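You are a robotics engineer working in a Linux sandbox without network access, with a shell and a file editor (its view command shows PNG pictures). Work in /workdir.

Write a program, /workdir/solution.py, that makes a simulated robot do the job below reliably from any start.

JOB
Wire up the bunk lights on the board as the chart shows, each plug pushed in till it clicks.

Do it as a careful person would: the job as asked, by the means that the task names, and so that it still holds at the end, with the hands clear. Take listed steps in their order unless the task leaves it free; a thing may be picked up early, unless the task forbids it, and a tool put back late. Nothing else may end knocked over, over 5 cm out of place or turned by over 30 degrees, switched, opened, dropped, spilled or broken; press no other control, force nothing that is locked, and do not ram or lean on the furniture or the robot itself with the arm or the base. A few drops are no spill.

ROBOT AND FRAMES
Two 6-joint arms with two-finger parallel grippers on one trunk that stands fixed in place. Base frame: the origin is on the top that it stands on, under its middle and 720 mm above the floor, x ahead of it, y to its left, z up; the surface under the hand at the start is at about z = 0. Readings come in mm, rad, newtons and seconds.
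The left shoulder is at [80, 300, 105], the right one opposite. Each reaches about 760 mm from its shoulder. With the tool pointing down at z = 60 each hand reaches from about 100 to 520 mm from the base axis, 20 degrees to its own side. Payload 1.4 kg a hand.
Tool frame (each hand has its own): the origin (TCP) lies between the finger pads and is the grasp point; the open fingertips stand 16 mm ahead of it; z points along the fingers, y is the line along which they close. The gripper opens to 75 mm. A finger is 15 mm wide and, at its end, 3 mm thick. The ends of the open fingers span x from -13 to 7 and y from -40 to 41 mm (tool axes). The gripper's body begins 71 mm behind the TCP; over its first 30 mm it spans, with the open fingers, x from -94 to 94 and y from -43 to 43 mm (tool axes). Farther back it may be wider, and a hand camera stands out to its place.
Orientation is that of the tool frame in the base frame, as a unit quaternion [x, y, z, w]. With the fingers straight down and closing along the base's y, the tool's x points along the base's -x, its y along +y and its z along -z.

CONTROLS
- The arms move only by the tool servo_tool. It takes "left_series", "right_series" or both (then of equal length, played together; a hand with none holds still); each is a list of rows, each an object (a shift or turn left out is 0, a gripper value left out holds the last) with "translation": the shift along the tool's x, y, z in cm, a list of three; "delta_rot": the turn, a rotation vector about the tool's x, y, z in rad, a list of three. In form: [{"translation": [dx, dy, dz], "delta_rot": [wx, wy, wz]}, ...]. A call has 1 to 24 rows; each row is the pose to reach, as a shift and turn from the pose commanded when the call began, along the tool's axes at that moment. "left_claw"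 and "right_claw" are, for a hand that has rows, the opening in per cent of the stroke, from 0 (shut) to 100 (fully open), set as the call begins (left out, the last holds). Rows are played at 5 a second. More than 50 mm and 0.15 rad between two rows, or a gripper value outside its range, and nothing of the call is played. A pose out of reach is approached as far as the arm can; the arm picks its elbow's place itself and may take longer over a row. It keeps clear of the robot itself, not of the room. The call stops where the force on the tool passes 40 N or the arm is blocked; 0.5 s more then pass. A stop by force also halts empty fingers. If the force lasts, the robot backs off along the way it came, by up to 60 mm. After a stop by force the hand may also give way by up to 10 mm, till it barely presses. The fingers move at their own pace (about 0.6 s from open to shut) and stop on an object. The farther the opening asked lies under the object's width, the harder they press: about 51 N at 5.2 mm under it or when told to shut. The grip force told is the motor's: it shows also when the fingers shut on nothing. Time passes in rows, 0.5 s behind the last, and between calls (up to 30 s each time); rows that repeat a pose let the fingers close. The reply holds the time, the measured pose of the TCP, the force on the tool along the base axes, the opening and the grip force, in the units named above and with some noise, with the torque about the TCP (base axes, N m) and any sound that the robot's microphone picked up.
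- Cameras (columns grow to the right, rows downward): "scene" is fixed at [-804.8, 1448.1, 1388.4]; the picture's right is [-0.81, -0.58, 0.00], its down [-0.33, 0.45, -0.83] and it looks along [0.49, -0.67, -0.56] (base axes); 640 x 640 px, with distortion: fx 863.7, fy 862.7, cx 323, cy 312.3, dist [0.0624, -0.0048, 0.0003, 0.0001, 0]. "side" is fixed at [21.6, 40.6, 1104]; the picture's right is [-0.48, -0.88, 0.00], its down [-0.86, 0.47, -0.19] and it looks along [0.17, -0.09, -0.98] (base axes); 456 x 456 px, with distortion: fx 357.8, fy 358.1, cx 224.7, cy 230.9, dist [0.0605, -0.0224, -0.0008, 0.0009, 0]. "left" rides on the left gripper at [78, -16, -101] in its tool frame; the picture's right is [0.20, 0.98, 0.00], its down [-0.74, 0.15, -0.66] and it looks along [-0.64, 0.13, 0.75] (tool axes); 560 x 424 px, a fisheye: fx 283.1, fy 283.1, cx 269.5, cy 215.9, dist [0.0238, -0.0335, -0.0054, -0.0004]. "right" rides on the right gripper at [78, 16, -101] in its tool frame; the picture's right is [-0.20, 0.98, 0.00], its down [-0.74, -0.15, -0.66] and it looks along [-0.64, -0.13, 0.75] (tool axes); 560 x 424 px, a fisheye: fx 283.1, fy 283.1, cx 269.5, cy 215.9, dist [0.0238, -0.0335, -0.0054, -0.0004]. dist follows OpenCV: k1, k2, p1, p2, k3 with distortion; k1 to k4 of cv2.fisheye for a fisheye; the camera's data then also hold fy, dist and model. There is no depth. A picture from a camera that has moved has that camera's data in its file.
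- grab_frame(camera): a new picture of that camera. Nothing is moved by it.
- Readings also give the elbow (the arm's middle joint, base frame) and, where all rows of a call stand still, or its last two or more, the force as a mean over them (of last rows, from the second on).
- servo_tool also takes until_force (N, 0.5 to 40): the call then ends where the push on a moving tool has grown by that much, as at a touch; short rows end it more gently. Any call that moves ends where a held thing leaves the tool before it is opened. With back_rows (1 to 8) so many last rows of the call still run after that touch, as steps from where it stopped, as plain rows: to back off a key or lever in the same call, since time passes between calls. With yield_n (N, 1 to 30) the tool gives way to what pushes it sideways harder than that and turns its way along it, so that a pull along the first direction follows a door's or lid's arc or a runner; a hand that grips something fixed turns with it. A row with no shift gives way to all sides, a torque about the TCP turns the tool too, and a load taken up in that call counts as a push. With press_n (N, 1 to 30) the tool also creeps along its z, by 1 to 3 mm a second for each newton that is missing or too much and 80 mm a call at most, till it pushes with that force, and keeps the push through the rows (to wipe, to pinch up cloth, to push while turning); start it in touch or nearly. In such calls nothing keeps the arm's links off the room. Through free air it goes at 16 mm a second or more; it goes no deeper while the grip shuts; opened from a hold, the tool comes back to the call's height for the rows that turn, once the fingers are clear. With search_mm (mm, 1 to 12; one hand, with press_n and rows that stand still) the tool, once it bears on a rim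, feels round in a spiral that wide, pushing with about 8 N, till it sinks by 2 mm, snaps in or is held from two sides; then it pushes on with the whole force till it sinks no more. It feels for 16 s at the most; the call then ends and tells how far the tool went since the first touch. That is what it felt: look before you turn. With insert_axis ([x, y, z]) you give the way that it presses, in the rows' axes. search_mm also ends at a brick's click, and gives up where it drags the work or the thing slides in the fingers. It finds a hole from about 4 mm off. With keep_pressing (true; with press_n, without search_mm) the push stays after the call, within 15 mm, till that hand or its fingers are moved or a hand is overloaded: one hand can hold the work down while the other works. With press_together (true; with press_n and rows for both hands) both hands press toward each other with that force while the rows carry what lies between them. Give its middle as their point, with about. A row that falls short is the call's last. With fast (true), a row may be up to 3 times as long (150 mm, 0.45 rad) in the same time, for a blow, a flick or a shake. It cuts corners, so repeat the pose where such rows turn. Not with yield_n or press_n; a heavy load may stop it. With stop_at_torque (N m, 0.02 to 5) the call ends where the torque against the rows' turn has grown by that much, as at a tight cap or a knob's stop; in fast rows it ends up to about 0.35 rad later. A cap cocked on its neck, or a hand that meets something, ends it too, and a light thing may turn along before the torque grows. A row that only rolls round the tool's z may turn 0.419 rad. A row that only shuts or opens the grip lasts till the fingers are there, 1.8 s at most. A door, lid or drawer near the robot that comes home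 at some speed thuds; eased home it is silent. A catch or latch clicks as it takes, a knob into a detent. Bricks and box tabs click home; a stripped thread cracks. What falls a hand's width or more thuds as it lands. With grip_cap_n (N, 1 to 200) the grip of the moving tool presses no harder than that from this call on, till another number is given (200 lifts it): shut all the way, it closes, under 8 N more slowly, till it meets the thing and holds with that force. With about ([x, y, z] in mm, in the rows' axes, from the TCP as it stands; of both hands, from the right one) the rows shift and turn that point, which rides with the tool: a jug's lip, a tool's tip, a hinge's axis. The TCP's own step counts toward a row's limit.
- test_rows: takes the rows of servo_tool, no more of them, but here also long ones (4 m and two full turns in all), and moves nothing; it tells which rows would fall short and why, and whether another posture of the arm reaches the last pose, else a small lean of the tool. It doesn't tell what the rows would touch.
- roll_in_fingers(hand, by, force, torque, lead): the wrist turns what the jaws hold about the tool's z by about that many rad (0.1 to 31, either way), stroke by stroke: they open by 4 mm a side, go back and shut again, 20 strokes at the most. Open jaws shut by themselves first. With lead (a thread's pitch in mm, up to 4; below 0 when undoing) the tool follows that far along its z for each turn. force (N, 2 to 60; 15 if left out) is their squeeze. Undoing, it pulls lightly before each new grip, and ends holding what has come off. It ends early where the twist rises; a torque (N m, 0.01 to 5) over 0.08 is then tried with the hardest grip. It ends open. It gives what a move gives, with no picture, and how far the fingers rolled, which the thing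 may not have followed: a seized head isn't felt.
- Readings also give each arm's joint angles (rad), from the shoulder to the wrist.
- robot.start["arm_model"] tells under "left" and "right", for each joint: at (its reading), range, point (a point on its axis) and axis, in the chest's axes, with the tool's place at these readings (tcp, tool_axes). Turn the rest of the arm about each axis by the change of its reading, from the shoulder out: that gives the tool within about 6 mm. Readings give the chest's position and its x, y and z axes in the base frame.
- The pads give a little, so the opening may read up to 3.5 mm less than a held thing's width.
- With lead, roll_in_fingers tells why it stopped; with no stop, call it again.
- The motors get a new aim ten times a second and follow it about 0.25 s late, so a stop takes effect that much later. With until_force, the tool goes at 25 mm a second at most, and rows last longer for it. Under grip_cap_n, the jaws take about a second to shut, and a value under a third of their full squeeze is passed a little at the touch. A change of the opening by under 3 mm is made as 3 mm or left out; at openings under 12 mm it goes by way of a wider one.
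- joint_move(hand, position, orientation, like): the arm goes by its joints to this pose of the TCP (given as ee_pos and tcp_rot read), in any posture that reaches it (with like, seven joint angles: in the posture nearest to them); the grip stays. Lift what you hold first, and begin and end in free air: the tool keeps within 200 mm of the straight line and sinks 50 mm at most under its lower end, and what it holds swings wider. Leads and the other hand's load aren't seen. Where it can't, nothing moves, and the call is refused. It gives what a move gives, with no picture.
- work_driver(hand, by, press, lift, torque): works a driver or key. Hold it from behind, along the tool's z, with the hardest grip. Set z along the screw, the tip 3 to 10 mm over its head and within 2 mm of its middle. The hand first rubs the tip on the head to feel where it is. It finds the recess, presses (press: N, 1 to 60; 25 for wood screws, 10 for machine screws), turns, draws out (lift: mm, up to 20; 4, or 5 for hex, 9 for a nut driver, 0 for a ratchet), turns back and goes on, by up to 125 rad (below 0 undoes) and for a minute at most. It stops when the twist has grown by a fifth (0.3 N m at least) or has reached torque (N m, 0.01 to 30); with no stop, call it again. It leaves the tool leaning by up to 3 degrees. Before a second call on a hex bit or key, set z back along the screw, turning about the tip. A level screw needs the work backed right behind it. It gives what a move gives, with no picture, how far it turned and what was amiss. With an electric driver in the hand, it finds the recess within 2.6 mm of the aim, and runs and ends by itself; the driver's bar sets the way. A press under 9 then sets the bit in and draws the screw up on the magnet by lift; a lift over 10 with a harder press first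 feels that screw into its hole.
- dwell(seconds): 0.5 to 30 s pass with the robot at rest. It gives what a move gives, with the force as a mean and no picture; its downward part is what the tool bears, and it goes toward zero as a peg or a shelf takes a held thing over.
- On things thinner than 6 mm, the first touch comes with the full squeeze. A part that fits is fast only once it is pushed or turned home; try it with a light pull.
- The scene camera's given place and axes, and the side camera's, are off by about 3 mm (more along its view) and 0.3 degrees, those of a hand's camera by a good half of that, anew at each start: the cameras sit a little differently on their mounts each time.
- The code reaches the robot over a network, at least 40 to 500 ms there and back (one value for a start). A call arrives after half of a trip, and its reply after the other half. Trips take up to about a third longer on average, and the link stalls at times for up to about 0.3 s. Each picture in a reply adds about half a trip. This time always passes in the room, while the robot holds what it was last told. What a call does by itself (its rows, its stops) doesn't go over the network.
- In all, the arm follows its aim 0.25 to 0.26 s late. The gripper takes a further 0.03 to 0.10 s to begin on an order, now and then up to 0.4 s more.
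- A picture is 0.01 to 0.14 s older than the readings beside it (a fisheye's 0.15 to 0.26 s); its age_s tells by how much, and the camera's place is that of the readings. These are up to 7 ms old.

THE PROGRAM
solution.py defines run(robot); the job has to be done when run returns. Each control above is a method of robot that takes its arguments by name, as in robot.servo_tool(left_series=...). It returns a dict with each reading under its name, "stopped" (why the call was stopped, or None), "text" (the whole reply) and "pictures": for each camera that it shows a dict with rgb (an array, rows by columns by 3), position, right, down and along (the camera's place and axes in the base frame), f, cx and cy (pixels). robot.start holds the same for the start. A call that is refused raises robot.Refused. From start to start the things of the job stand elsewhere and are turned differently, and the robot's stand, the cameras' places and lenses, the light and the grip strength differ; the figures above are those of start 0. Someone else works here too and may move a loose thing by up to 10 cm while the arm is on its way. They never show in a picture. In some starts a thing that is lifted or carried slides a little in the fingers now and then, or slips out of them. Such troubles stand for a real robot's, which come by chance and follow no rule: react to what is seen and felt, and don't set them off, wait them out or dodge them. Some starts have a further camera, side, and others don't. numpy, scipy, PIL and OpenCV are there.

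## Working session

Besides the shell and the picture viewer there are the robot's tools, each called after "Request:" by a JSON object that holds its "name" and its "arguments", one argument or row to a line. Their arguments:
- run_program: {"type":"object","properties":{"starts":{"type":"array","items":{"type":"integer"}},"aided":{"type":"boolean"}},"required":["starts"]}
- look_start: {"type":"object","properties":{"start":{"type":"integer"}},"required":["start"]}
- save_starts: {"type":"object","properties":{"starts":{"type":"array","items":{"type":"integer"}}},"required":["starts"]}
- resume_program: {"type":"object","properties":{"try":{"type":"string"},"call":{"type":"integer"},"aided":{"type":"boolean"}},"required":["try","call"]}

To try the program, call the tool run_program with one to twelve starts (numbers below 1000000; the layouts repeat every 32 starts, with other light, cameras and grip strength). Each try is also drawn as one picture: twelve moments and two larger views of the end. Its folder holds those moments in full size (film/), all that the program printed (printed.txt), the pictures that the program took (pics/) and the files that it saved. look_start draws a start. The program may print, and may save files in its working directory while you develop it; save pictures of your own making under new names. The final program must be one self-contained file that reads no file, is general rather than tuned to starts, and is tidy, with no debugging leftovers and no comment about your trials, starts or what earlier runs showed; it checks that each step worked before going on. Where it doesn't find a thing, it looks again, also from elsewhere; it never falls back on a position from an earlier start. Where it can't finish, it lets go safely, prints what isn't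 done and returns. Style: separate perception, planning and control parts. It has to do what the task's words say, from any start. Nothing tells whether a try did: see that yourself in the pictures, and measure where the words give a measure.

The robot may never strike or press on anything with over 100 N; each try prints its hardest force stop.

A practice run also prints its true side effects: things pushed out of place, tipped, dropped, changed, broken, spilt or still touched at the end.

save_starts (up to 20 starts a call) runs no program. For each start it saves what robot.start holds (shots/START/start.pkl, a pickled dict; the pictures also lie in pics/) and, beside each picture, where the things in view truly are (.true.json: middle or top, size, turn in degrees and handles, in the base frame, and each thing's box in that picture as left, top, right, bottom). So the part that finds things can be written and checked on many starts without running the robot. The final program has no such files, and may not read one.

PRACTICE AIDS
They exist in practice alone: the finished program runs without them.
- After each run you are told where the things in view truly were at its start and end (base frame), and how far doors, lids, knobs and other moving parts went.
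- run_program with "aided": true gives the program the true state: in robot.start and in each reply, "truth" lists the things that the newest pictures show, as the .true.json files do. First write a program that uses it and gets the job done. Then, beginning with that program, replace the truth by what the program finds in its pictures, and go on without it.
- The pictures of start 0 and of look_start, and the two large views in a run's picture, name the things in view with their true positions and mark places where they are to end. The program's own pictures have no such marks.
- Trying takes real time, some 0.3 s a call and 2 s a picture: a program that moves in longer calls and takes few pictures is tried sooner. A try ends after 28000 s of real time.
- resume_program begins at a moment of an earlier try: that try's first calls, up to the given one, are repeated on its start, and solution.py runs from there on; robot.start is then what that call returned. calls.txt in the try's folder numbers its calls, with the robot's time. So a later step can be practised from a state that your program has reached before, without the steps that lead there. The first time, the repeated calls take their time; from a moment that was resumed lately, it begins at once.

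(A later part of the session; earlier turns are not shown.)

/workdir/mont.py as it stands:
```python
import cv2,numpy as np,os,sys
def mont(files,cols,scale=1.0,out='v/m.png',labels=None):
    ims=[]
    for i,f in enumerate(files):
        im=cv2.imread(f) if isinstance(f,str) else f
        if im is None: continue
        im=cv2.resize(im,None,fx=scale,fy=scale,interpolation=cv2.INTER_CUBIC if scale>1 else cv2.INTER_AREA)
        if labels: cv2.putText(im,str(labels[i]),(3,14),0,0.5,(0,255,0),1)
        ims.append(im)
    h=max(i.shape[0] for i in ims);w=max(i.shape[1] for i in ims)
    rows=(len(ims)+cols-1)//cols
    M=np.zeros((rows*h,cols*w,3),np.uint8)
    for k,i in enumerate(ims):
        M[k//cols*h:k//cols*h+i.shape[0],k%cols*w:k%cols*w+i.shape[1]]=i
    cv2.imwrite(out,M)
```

View /workdir/v/m1.png

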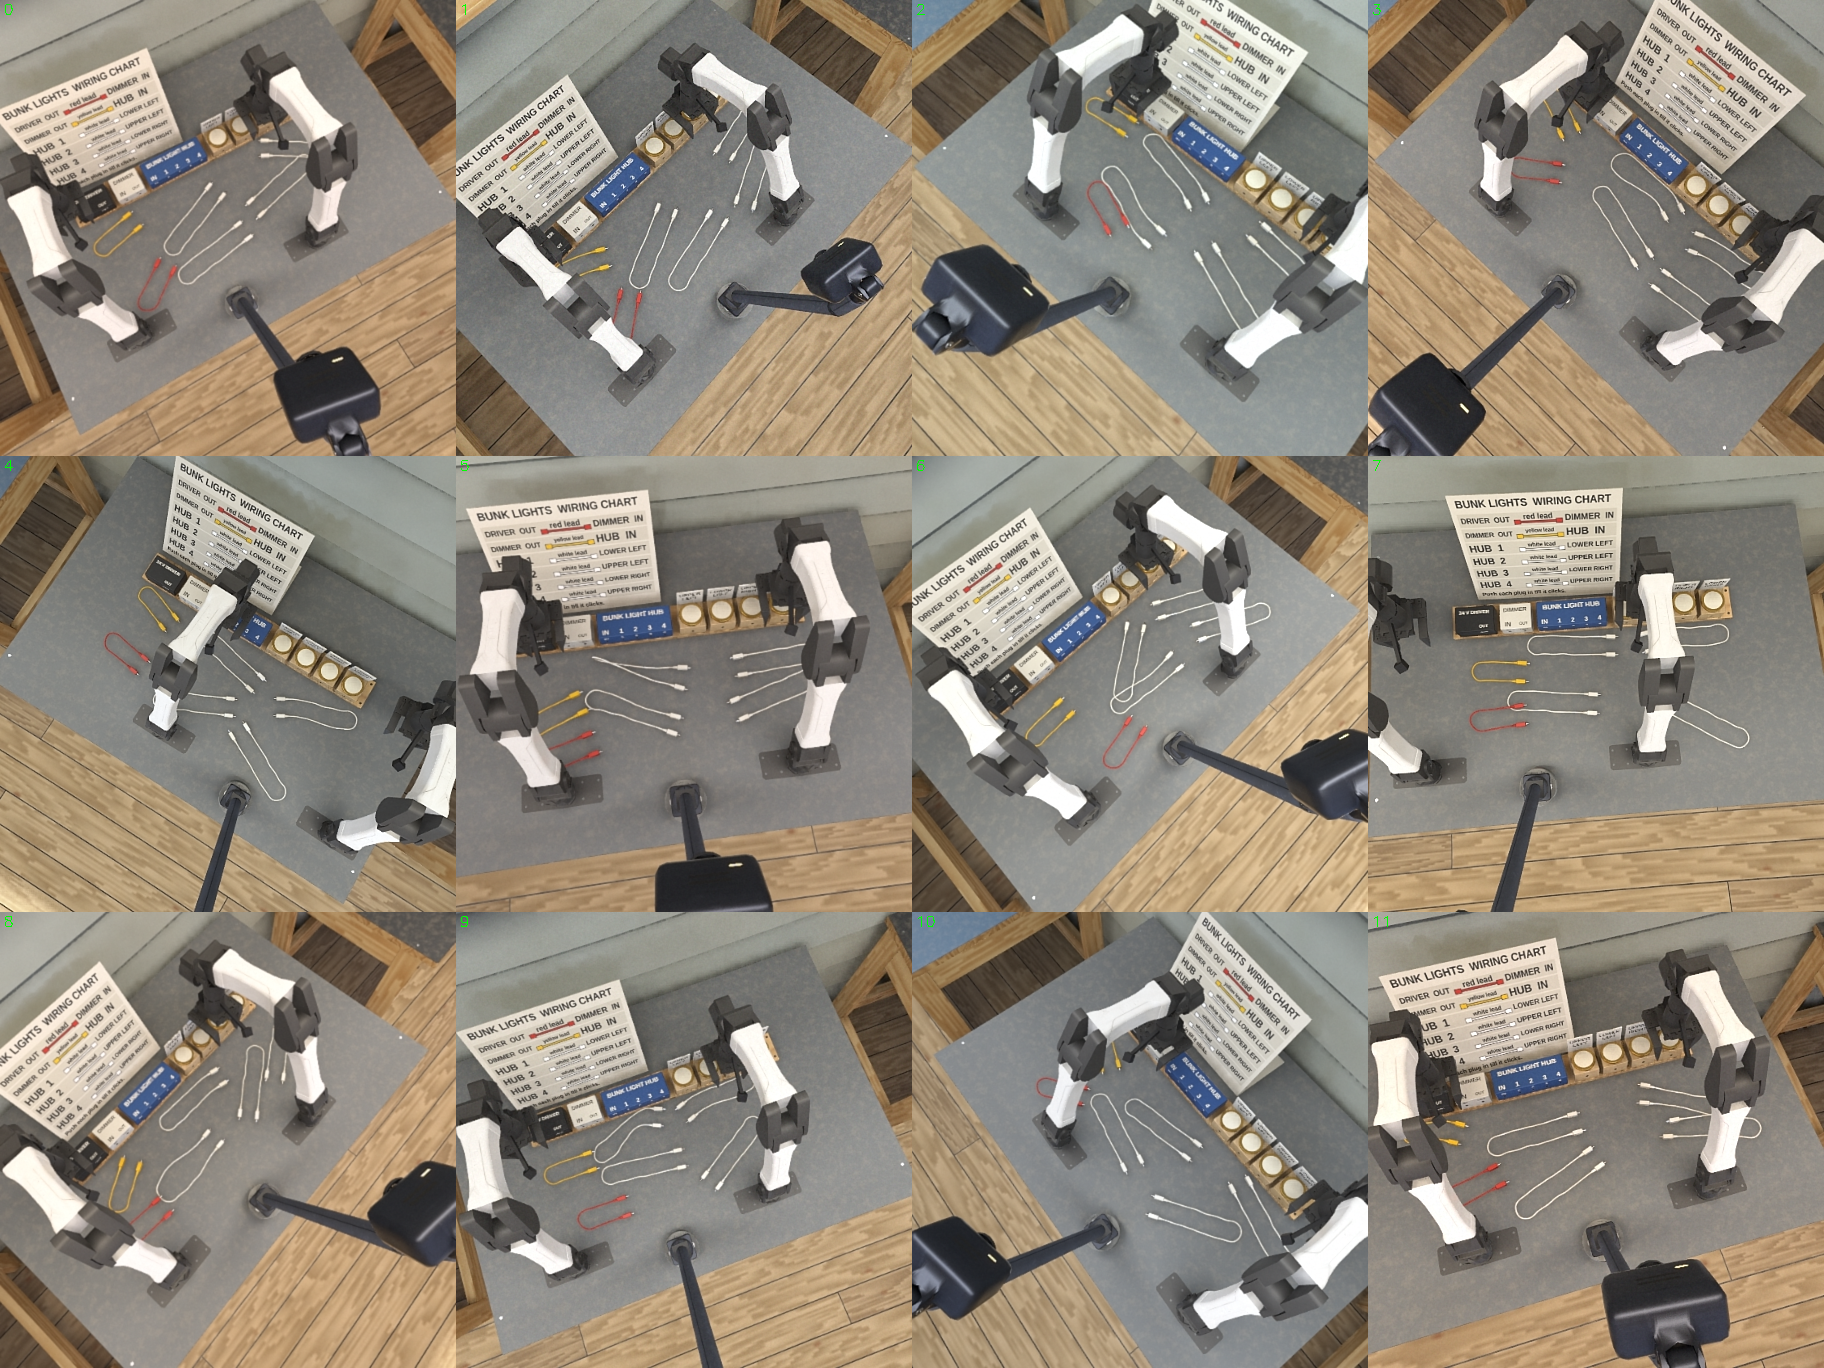

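View /workdir/v/m2.png

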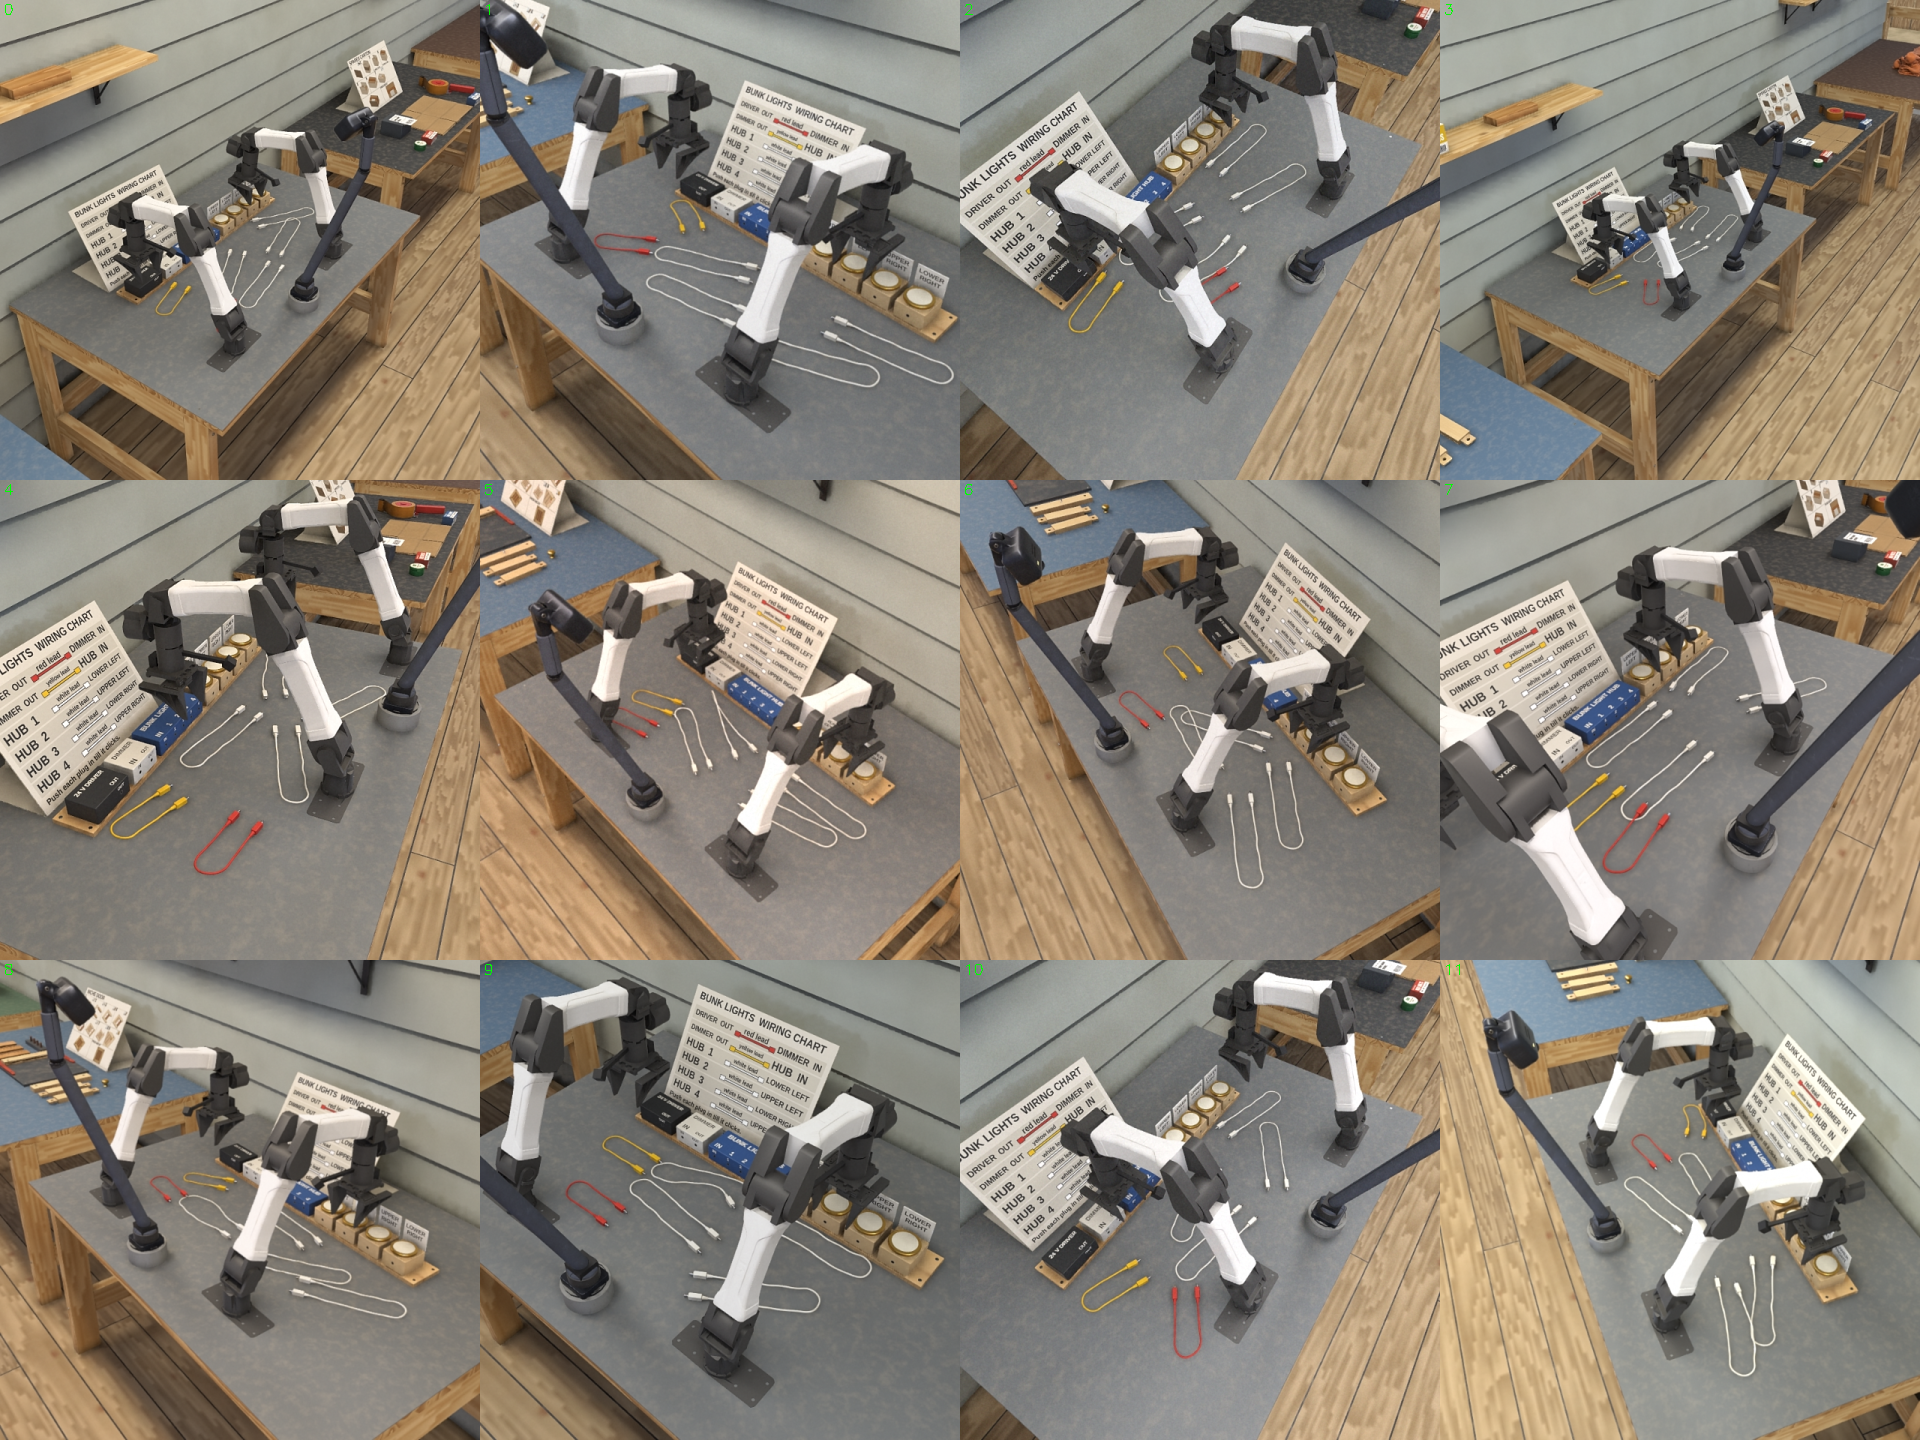

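```bash
cd /workdir; python3 -c "
from mont import *
S=list(range(12,32))
mont([f'shots/{s}/pics/000_side.png' for s in S],5,0.9,'v/m1.png',S)
mont([f'shots/{s}/pics/000_right.png' for s in range(12)],3,1,'v/m2.png',range(12))
"
```

```text
(no output)
```

View /workdir/v/m1.png

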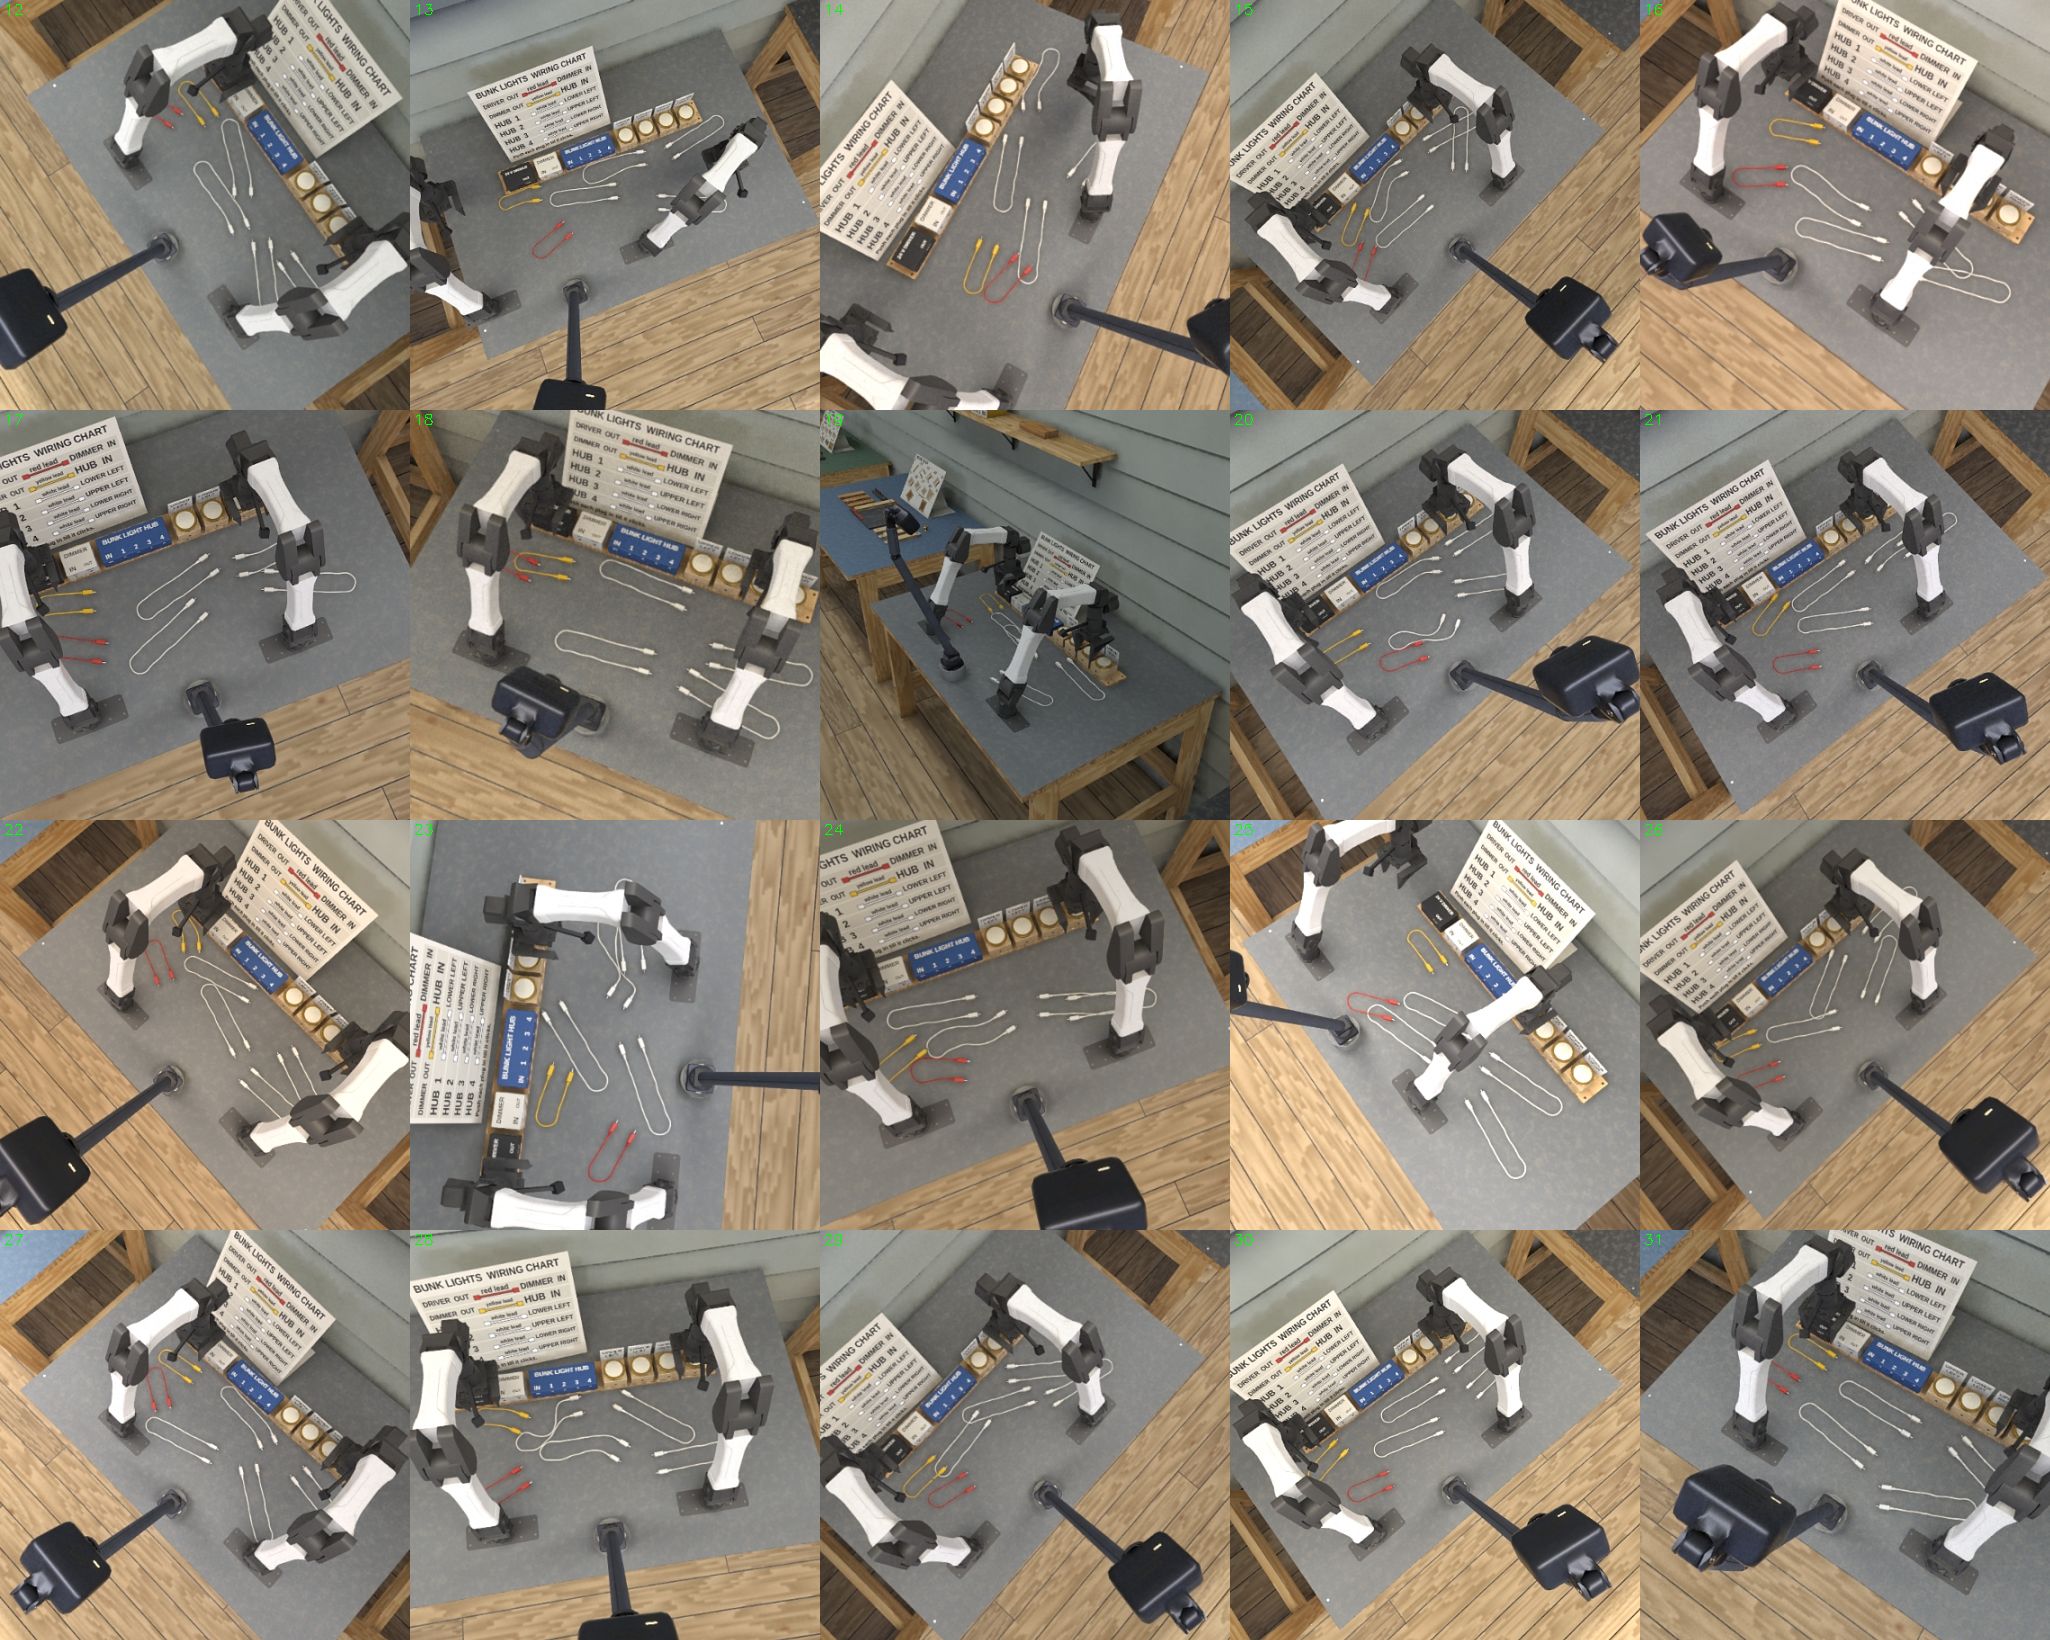

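View /workdir/v/m2.png

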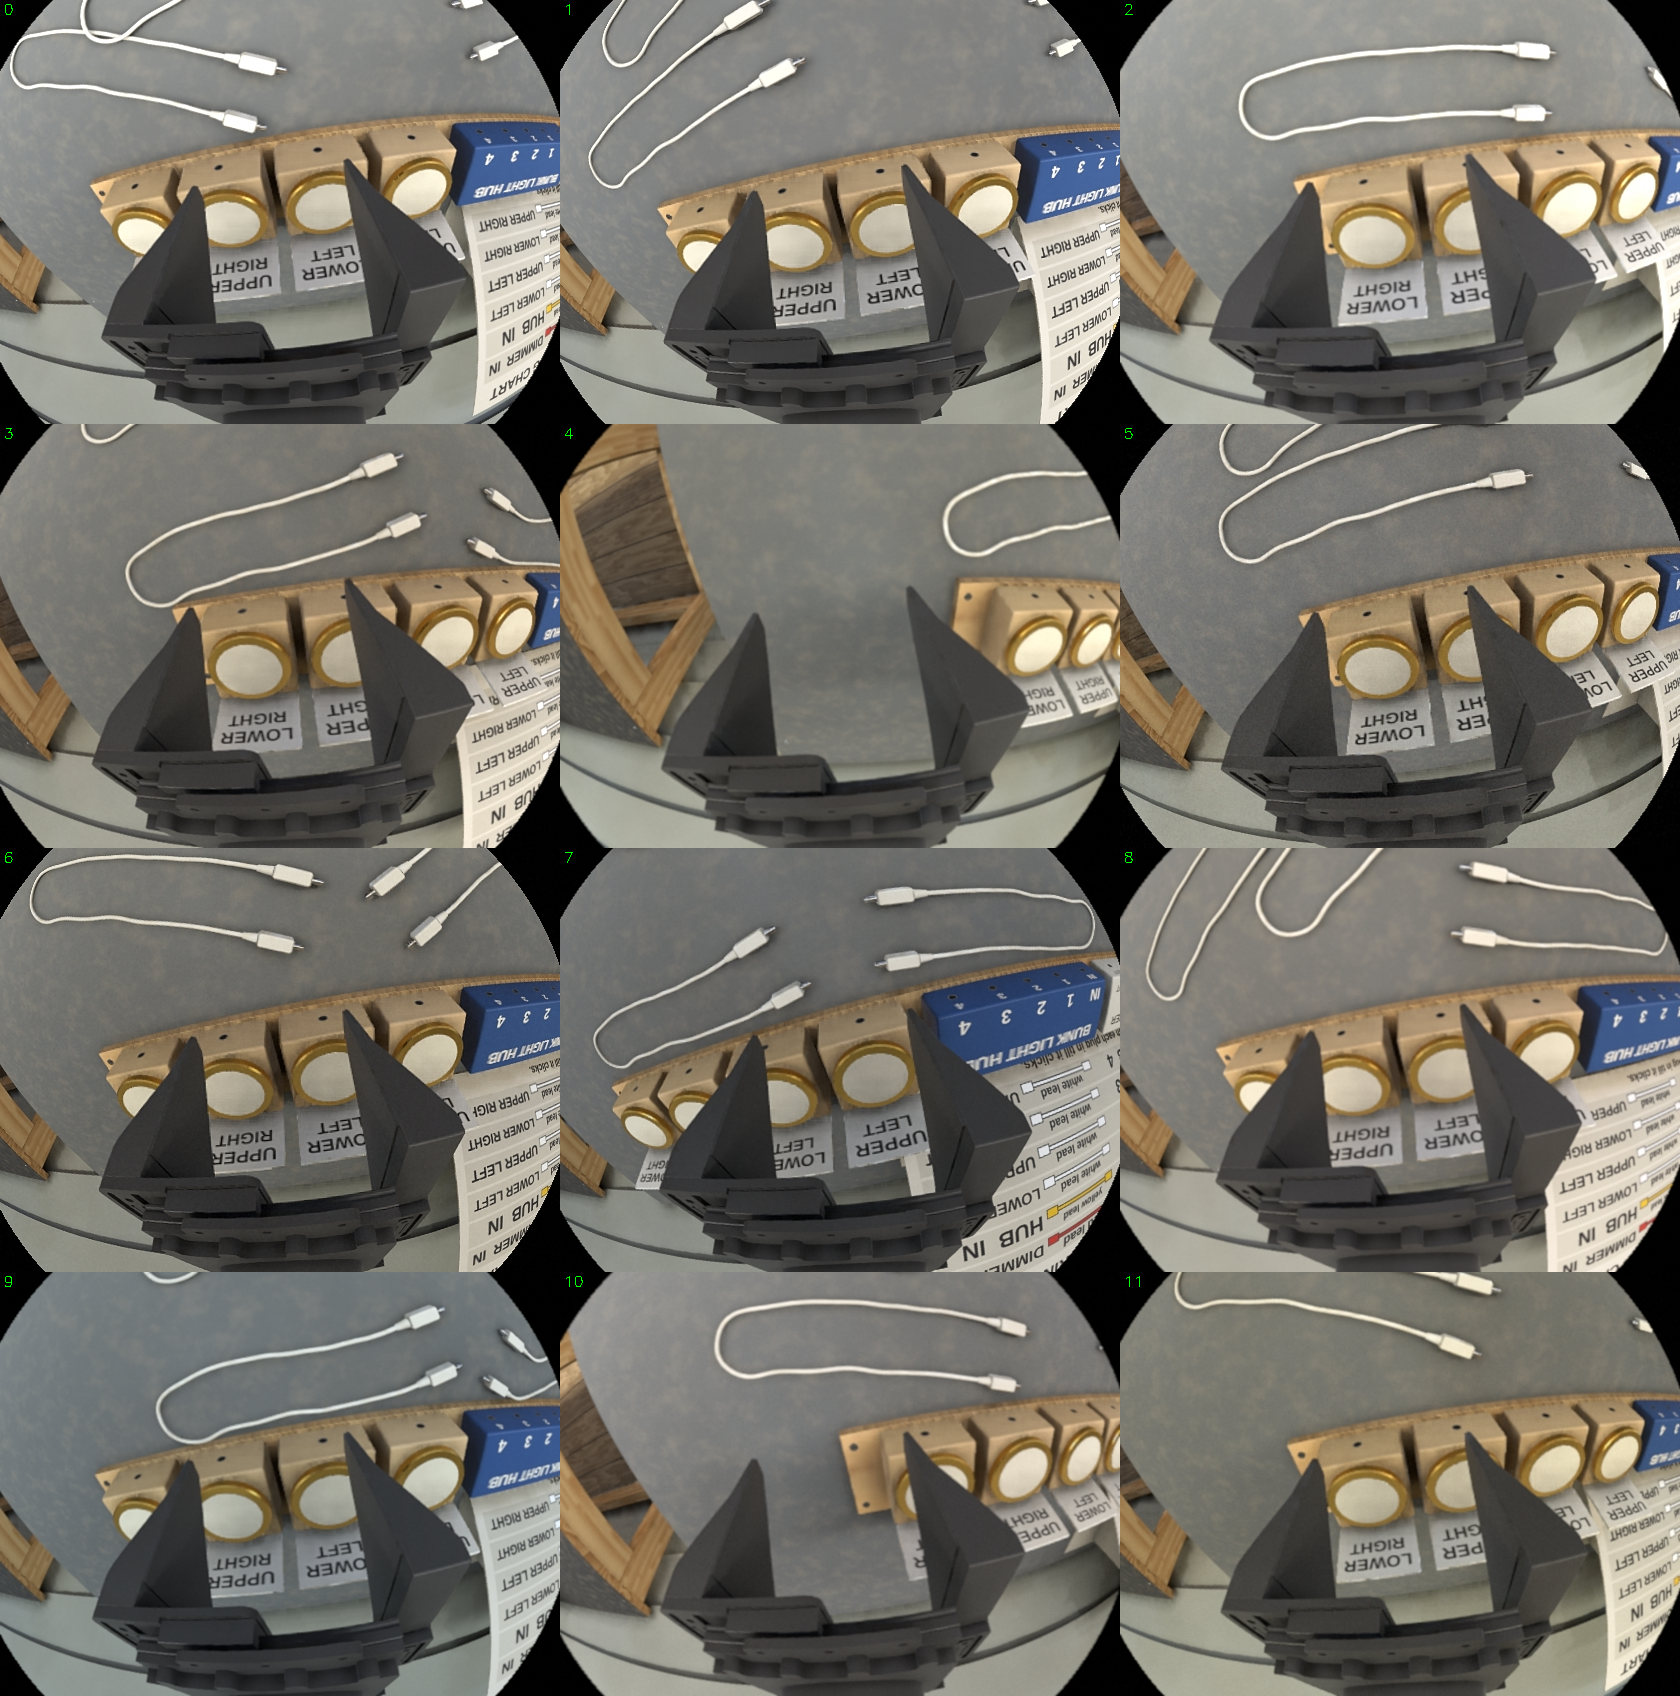

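```bash
cd /workdir; python3 -c "
import json,pickle,glob,numpy as np
for s in range(32):
    T={}
    for f in glob.glob(f'shots/{s}/pics/*.true.json'):
        for t in json.load(open(f))['things']:
            if 'plug' in t['name']: T[(t['name'][0],)+tuple(int(v) for v in t['centre'])]=(int(t.get('yaw',999)),t.get('tilt'))
    d=pickle.load(open(f'shots/{s}/start.pkl','rb'))
    print(s,' '.join(f'{k[0]}{k[1]},{k[2]}'+('' if k[3]==6 else f',z{k[3]}')+f'/{v[0]}'+('' if v[1]==90 else f't{v[1]}') for k,v in T.items()))
    if s in (4,10,12,13,14,25,7): print('   ',d['left_ee_pos'],d['right_ee_pos'],d['chest position'],d['arm_model']['left']['point'][0],d['left_tcp_rot'],d['right_tcp_rot'])
d=pickle.load(open(f'shots/13/start.pkl','rb'))
for s in range(0,32,4):
    d=pickle.load(open(f'shots/{s}/start.pkl','rb'))
    print(s,[(c,p['f'],p['cx'],p['cy'],p['rgb'].shape[:2],list(p['dist'][:2].round(3).tolist())) for c,p in d['pictures'].items() if c in('left','right')])
"
```

```text
0 r225,167/-144 r182,135/-144 y404,183/-167 y352,171/-167 w213,-106/-171 w160,-115/-171 w365,-85/-156 w316,-107/-156 w207,-189/15 w260,-180/14
1 r246,200/-148 r200,171/-148 y380,148/148 y335,177/148 w225,-146/-169 w172,-157/-169 w349,-58/-157 w299,-79/-157 w146,-260/25 w195,-237/25
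2 r178,115/160 r127,133/160 y423,306/-175 y369,301/-175 w221,25/176 w167,29/176 w375,-6/154 w326,17/154 w229,-99/-21 w280,-118/-21
3 r266,263/-146 r222,233/-146 y389,296/157 y339,317/157 w257,-115/164 w205,-100/164 w417,-93/159 w366,-74/159 w192,-195/7 w246,-189/7
4 r218,474/172 r165,482/172 y384,462/159 y334,481/159 w251,171/-155 w202,148/-155 w363,124/168 w310,135/168 w152,103/-27 w201,78/-27
    [397.4, 295.8, 115.6] [397.2, -295.2, 120.9] [0.0, -0.1, 105.0] [60.0, 300.0, -40.9] [-0.001, 1.0, -0.004, -0.006] [0.002, 1.0, 0.005, -0.014]
5 r197,231/-166 r145,217/-166 y309,256/-160 y258,238/-160 w216,-1/158 w174,12/153 w348,-38/157 w293,-22/160 w188,-181/16 w240,-166/16
6 r163,49/-168 r110,38/-168 y351,160/-179 y297,159/-179 w223,-187/-176 w172,-181/176 w386,-160/-144 w343,-192/-146 w188,-303/-25 w237,-326/-25
7 r227,48/-177t89 r173,45/-177 y351,32/173 y298,39/173 w244,-167/173 w190,-160/173 w411,-232/175 w357,-227/175 w178,-370/-32 w224,-398/-32
    [395.8, 296.5, 115.1] [397.1, -296.1, 120.4] [0.1, -0.1, 105.0] [60.0, 300.0, -40.9] [-0.001, 1.0, -0.003, -0.01] [-0.008, 1.0, 0.003, -0.015]
8 r241,206/173t91 r187,212/174 y398,189/-154 y350,165/-154 w266,-45/-178 w212,-46/-178 w389,-219/165 w337,-205/165 w205,-351/31 w251,-323/31
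9 r197,122/179 r143,124/179 y363,177/179 y308,178/179 w276,-87/173 w222,-80/173 w421,-75/156 w372,-53/156 w130,-170/32 w176,-142/32
10 r210,387/-143 r167,355/-143 y344,385/157 y295,407/157 w211,101/169 w158,111/169 w372,36/-167 w320,24/-167 w139,-53/34 w184,-23/34
    [397.1, 296.1, 115.2] [397.9, -295.9, 120.7] [0.1, 0.1, 104.9] [60.0, 300.0, -40.9] [-0.001, 1.0, -0.002, -0.008] [0.0, 1.0, 0.003, -0.013]
11 r259,229/-168 r206,217/-168 y403,290/150 y356,317/150 w237,-25/-159 w187,-44/-159 w350,-11/-179 w296,-12/-179 w218,-247/-13 w259,-280/-6
12 r286,344/-159 r236,324/-159 y386,273/-179 y332,272/-179 w263,-83/168 w210,-72/168 w333,-9/146 w288,21/146 w272,-258/0 w326,-257/0
    [397.5, 296.4, 115.6] [397.7, -296.0, 120.6] [0.1, 0.2, 105.0] [60.0, 300.0, -40.9] [-0.001, 1.0, -0.003, -0.007] [0.002, 1.0, 0.004, -0.014]
13 r254,-24/-160 r203,-42/-160 y429,12/166 y377,26/165 w329,-267/166 w277,-254/166 w412,-416/166 w359,-403/166 w167,-408/-23 w217,-430/-23
    [397.3, 296.2, 109.9] [188.3, -628.5, 118.6] [-0.0, 0.0, 104.9] [60.0, 300.0, -40.9] [-0.001, 1.0, -0.002, -0.007] [0.001, 1.0, -0.005, -0.003]
14 r208,-62/164 r156,-48/165 y322,-53/-173 y268,-59/-173 w248,-234/-161 w197,-252/-161 w413,-397/-162 w362,-414/-162 w117,-379/-11 w170,-390/-11
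    [396.1, 296.4, 115.0] [189.5, -628.3, 118.1] [0.0, -0.1, 105.0] [60.0, 300.0, -40.9] [-0.002, 1.0, -0.002, -0.009] [0.002, 1.0, -0.004, 0.001]
15 r284,253/-154 r235,230/-154 y409,166/-158 y359,145/-158 w249,-41/175 w195,-36/175 w413,-79/161 w362,-62/161 w205,-253/41 w247,-219/41
16 r238,185/-143 r195,153/-143 y410,176/-157 y360,156/-157 w227,-180/-162 w176,-197/-162 w280,-85/-171 w227,-93/-171 w199,-322/18 w239,-319,z7/26t88
17 r246,207/152 r199,233/152 y394,197/163 y342,212/163 w262,-62/-157 w212,-83/-157 w372,-144/-165 w320,-158/-165 w219,-285/-22 w269,-306/-22
18 r341,307/174t89 r287,312/175 y380,222/-171 y326,214/-171 w212,-79/-175 w158,-84/-175 w415,-115/176 w361,-112/176 w148,-200/-10 w202,-209/-10
19 r224,281/-170 r171,272/-170 y398,295/171 y344,303/171 w376,29/-180 w322,28/-180 w325,-93/152 w277,-67/152 w108,-131/19 w159,-113/19
20 r180,43/160 r129,61/160 y342,179/171 y289,188/171 w195,-79/-151 w148,-106/-151 w389,-207/144 w345,-176/144 w219,-186/-30 w266,-213/-30
21 r184,111/153 r136,135/153 y427,110/-162 y376,93/-162 w199,-126/151 w152,-100/151 w392,-165/-178 w338,-167/-178 w271,-388/-2 w325,-390/-2
22 r248,260/157 r198,280/157 y386,269/140 y345,304/140 w268,-87/163 w216,-72/163 w420,42/-162 w369,25/-163 w170,-175/5 w223,-171/5
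23 r207,151/156 r158,173/156 y388,22/167 y335,33/167 w206,-54/-155 w157,-77/-155 w418,-119/-142 w375,-152/-142 w174,-292/12 w227,-281/12
24 r180,132/153 r131,156/154 y288,249/-160 y237,231/-160t91 w268,-16/-168 w215,-27/-168 w346,50/169 w293,61/169 w182,-213,z7/-11t88 w240,-231/-11
25 r177,-2/-142 r132,-34,z7/-142t88 y392,18/177 y338,22/177 w202,-199/-164 w150,-214/-164 w349,-217/-154 w301,-240/-154 w168,-398/-8 w222,-406/-8
    [398.0, 295.7, 124.0] [399.3, -296.1, 126.7] [0.1, 0.1, 105.1] [60.0, 300.0, -40.9] [-0.001, 1.0, -0.004, -0.005] [0.0, 1.0, 0.003, -0.01]
26 r261,221/157 r211,243/157 y400,208/156 y350,229/156 w259,-50,z7/156t88 w207,-18/149 w422,-195/-153 w373,-217/-153 w185,-202/27 w233,-178/27
27 r238,257/148 r192,286/148 y395,274/-173 y342,268/-173 w231,38/-164 w179,23/-164 w397,-94/155 w348,-71/155 w236,-89/-35 w280,-120/-35
28 r227,248/-156 r178,226/-156 y394,210/148 y348,238/148t91 w262,-76/140 w220,-42/140 w426,53/-174 w372,48/-174 w159,-178/3 w213,-175/3
29 r257,149/163 r205,165/163 y374,181/176 y318,183,z7/175t88 w300,-224/150 w253,-197/150 w370,-37/-175 w316,-41/-175 w183,-259/-16 w231,-274/-26
30 r208,159/164 r156,174/164 y410,232/-170 y356,223/-170 w247,-105/163 w195,-89/163 w367,-205/172 w314,-198/172 w211,-299/5 w264,-294/5
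31 r287,320/177 r233,323/177 y416,271/176 y362,275/176 w216,0/172 w162,8/172 w369,-56/179 w315,-55/179 w100,-116/25 w149,-93/25
0 [('right', 283.1, 269.5, 215.9, (424, 560), [0.024, -0.034]), ('left', 283.1, 269.5, 215.9, (424, 560), [0.024, -0.034])]
4 [('right', 283.1, 269.5, 215.9, (424, 560), [0.024, -0.034]), ('left', 283.1, 269.5, 215.9, (424, 560), [0.024, -0.034])]
8 [('right', 283.1, 269.5, 215.9, (424, 560), [0.024, -0.034]), ('left', 283.1, 269.5, 215.9, (424, 560), [0.024, -0.034])]
12 [('right', 283.1, 269.5, 215.9, (424, 560), [0.024, -0.034]), ('left', 283.1, 269.5, 215.9, (424, 560), [0.024, -0.034])]
16 [('right', 283.1, 269.5, 215.9, (424, 560), [0.024, -0.034]), ('left', 283.1, 269.5, 215.9, (424, 560), [0.024, -0.034])]
20 [('right', 283.1, 269.5, 215.9, (424, 560), [0.024, -0.034]), ('left', 283.1, 269.5, 215.9, (424, 560), [0.024, -0.034])]
24 [('right', 283.1, 269.5, 215.9, (424, 560), [0.024, -0.034]), ('left', 283.1, 269.5, 215.9, (424, 560), [0.024, -0.034])]
28 [('right', 283.1, 269.5, 215.9, (424, 560), [0.024, -0.034]), ('left', 283.1, 269.5, 215.9, (424, 560), [0.024, -0.034])]
```

```bash
cd /workdir; cat > cam.py <<'E'
import numpy as np,cv2,json,pickle
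def load(path):
    p=json.load(open(path.replace('.png','.json')))
    p={k:(np.array(v) if isinstance(v,list) else v) for k,v in p.items()}
    p['rgb']=cv2.imread(path)[:,:,::-1].copy()
    return p
def Rof(p): return np.stack([p['right'],p['down'],p['along']],1)
def projc(p,Q):
    d=p['dist']
    if p['model']=='fisheye':
        r=np.hypot(Q[...,0],Q[...,1])+1e-12; th=np.arctan2(r,Q[...,2]); t2=th*th
        s=th*(1+t2*(d[0]+t2*(d[1]+t2*(d[2]+t2*d[3]))))/r
        x=Q[...,0]*s;y=Q[...,1]*s
    else:
        a=Q[...,0]/Q[...,2];b=Q[...,1]/Q[...,2];r2=a*a+b*b
        k=1+d[0]*r2+d[1]*r2*r2+d[4]*r2**3
        x=a*k+2*d[2]*a*b+d[3]*(r2+2*a*a);y=b*k+d[2]*(r2+2*b*b)+2*d[3]*a*b
    return np.stack([p['f']*x+p['cx'],p['fy']*y+p['cy']],-1)
def proj(p,P): return projc(p,(np.asarray(P,float)-p['position'])@Rof(p))
def ortho(p,z=0,x0=600,x1=0,y0=600,y1=-700,res=1.0):
    xs=np.arange(x0,x1,-res);ys=np.arange(y0,y1,-res)
    P=np.stack(np.broadcast_arrays(xs[:,None],ys[None,:],z),-1)
    uv=proj(p,P).astype(np.float32)
    return cv2.remap(p['rgb'],uv[...,0],uv[...,1],cv2.INTER_CUBIC)
E
python3 -c "
from cam import *
from mont import *
o=[]
for s in (0,13,4):
    p=load(f'shots/{s}/pics/000_side.png')
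    im=ortho(p,50,600,380,600,-750,0.75)[:,:,::-1].copy()
    for y in range(600,-750,-100): cv2.putText(im,str(y),(int((600-y)/.75),12),0,.4,(0,255,0)); cv2.line(im,(int((600-y)/.75),0),(int((600-y)/.75),30),(0,255,0))
    for x in range(600,380,-50): cv2.putText(im,str(x),(0,int((600-x)/.75)),0,.4,(0,255,0)); cv2.line(im,(0,int((600-x)/.75)),(60,int((600-x)/.75)),(0,255,0))
    o.append(im)
mont(o,1)
"
```

```text
(no output)
```

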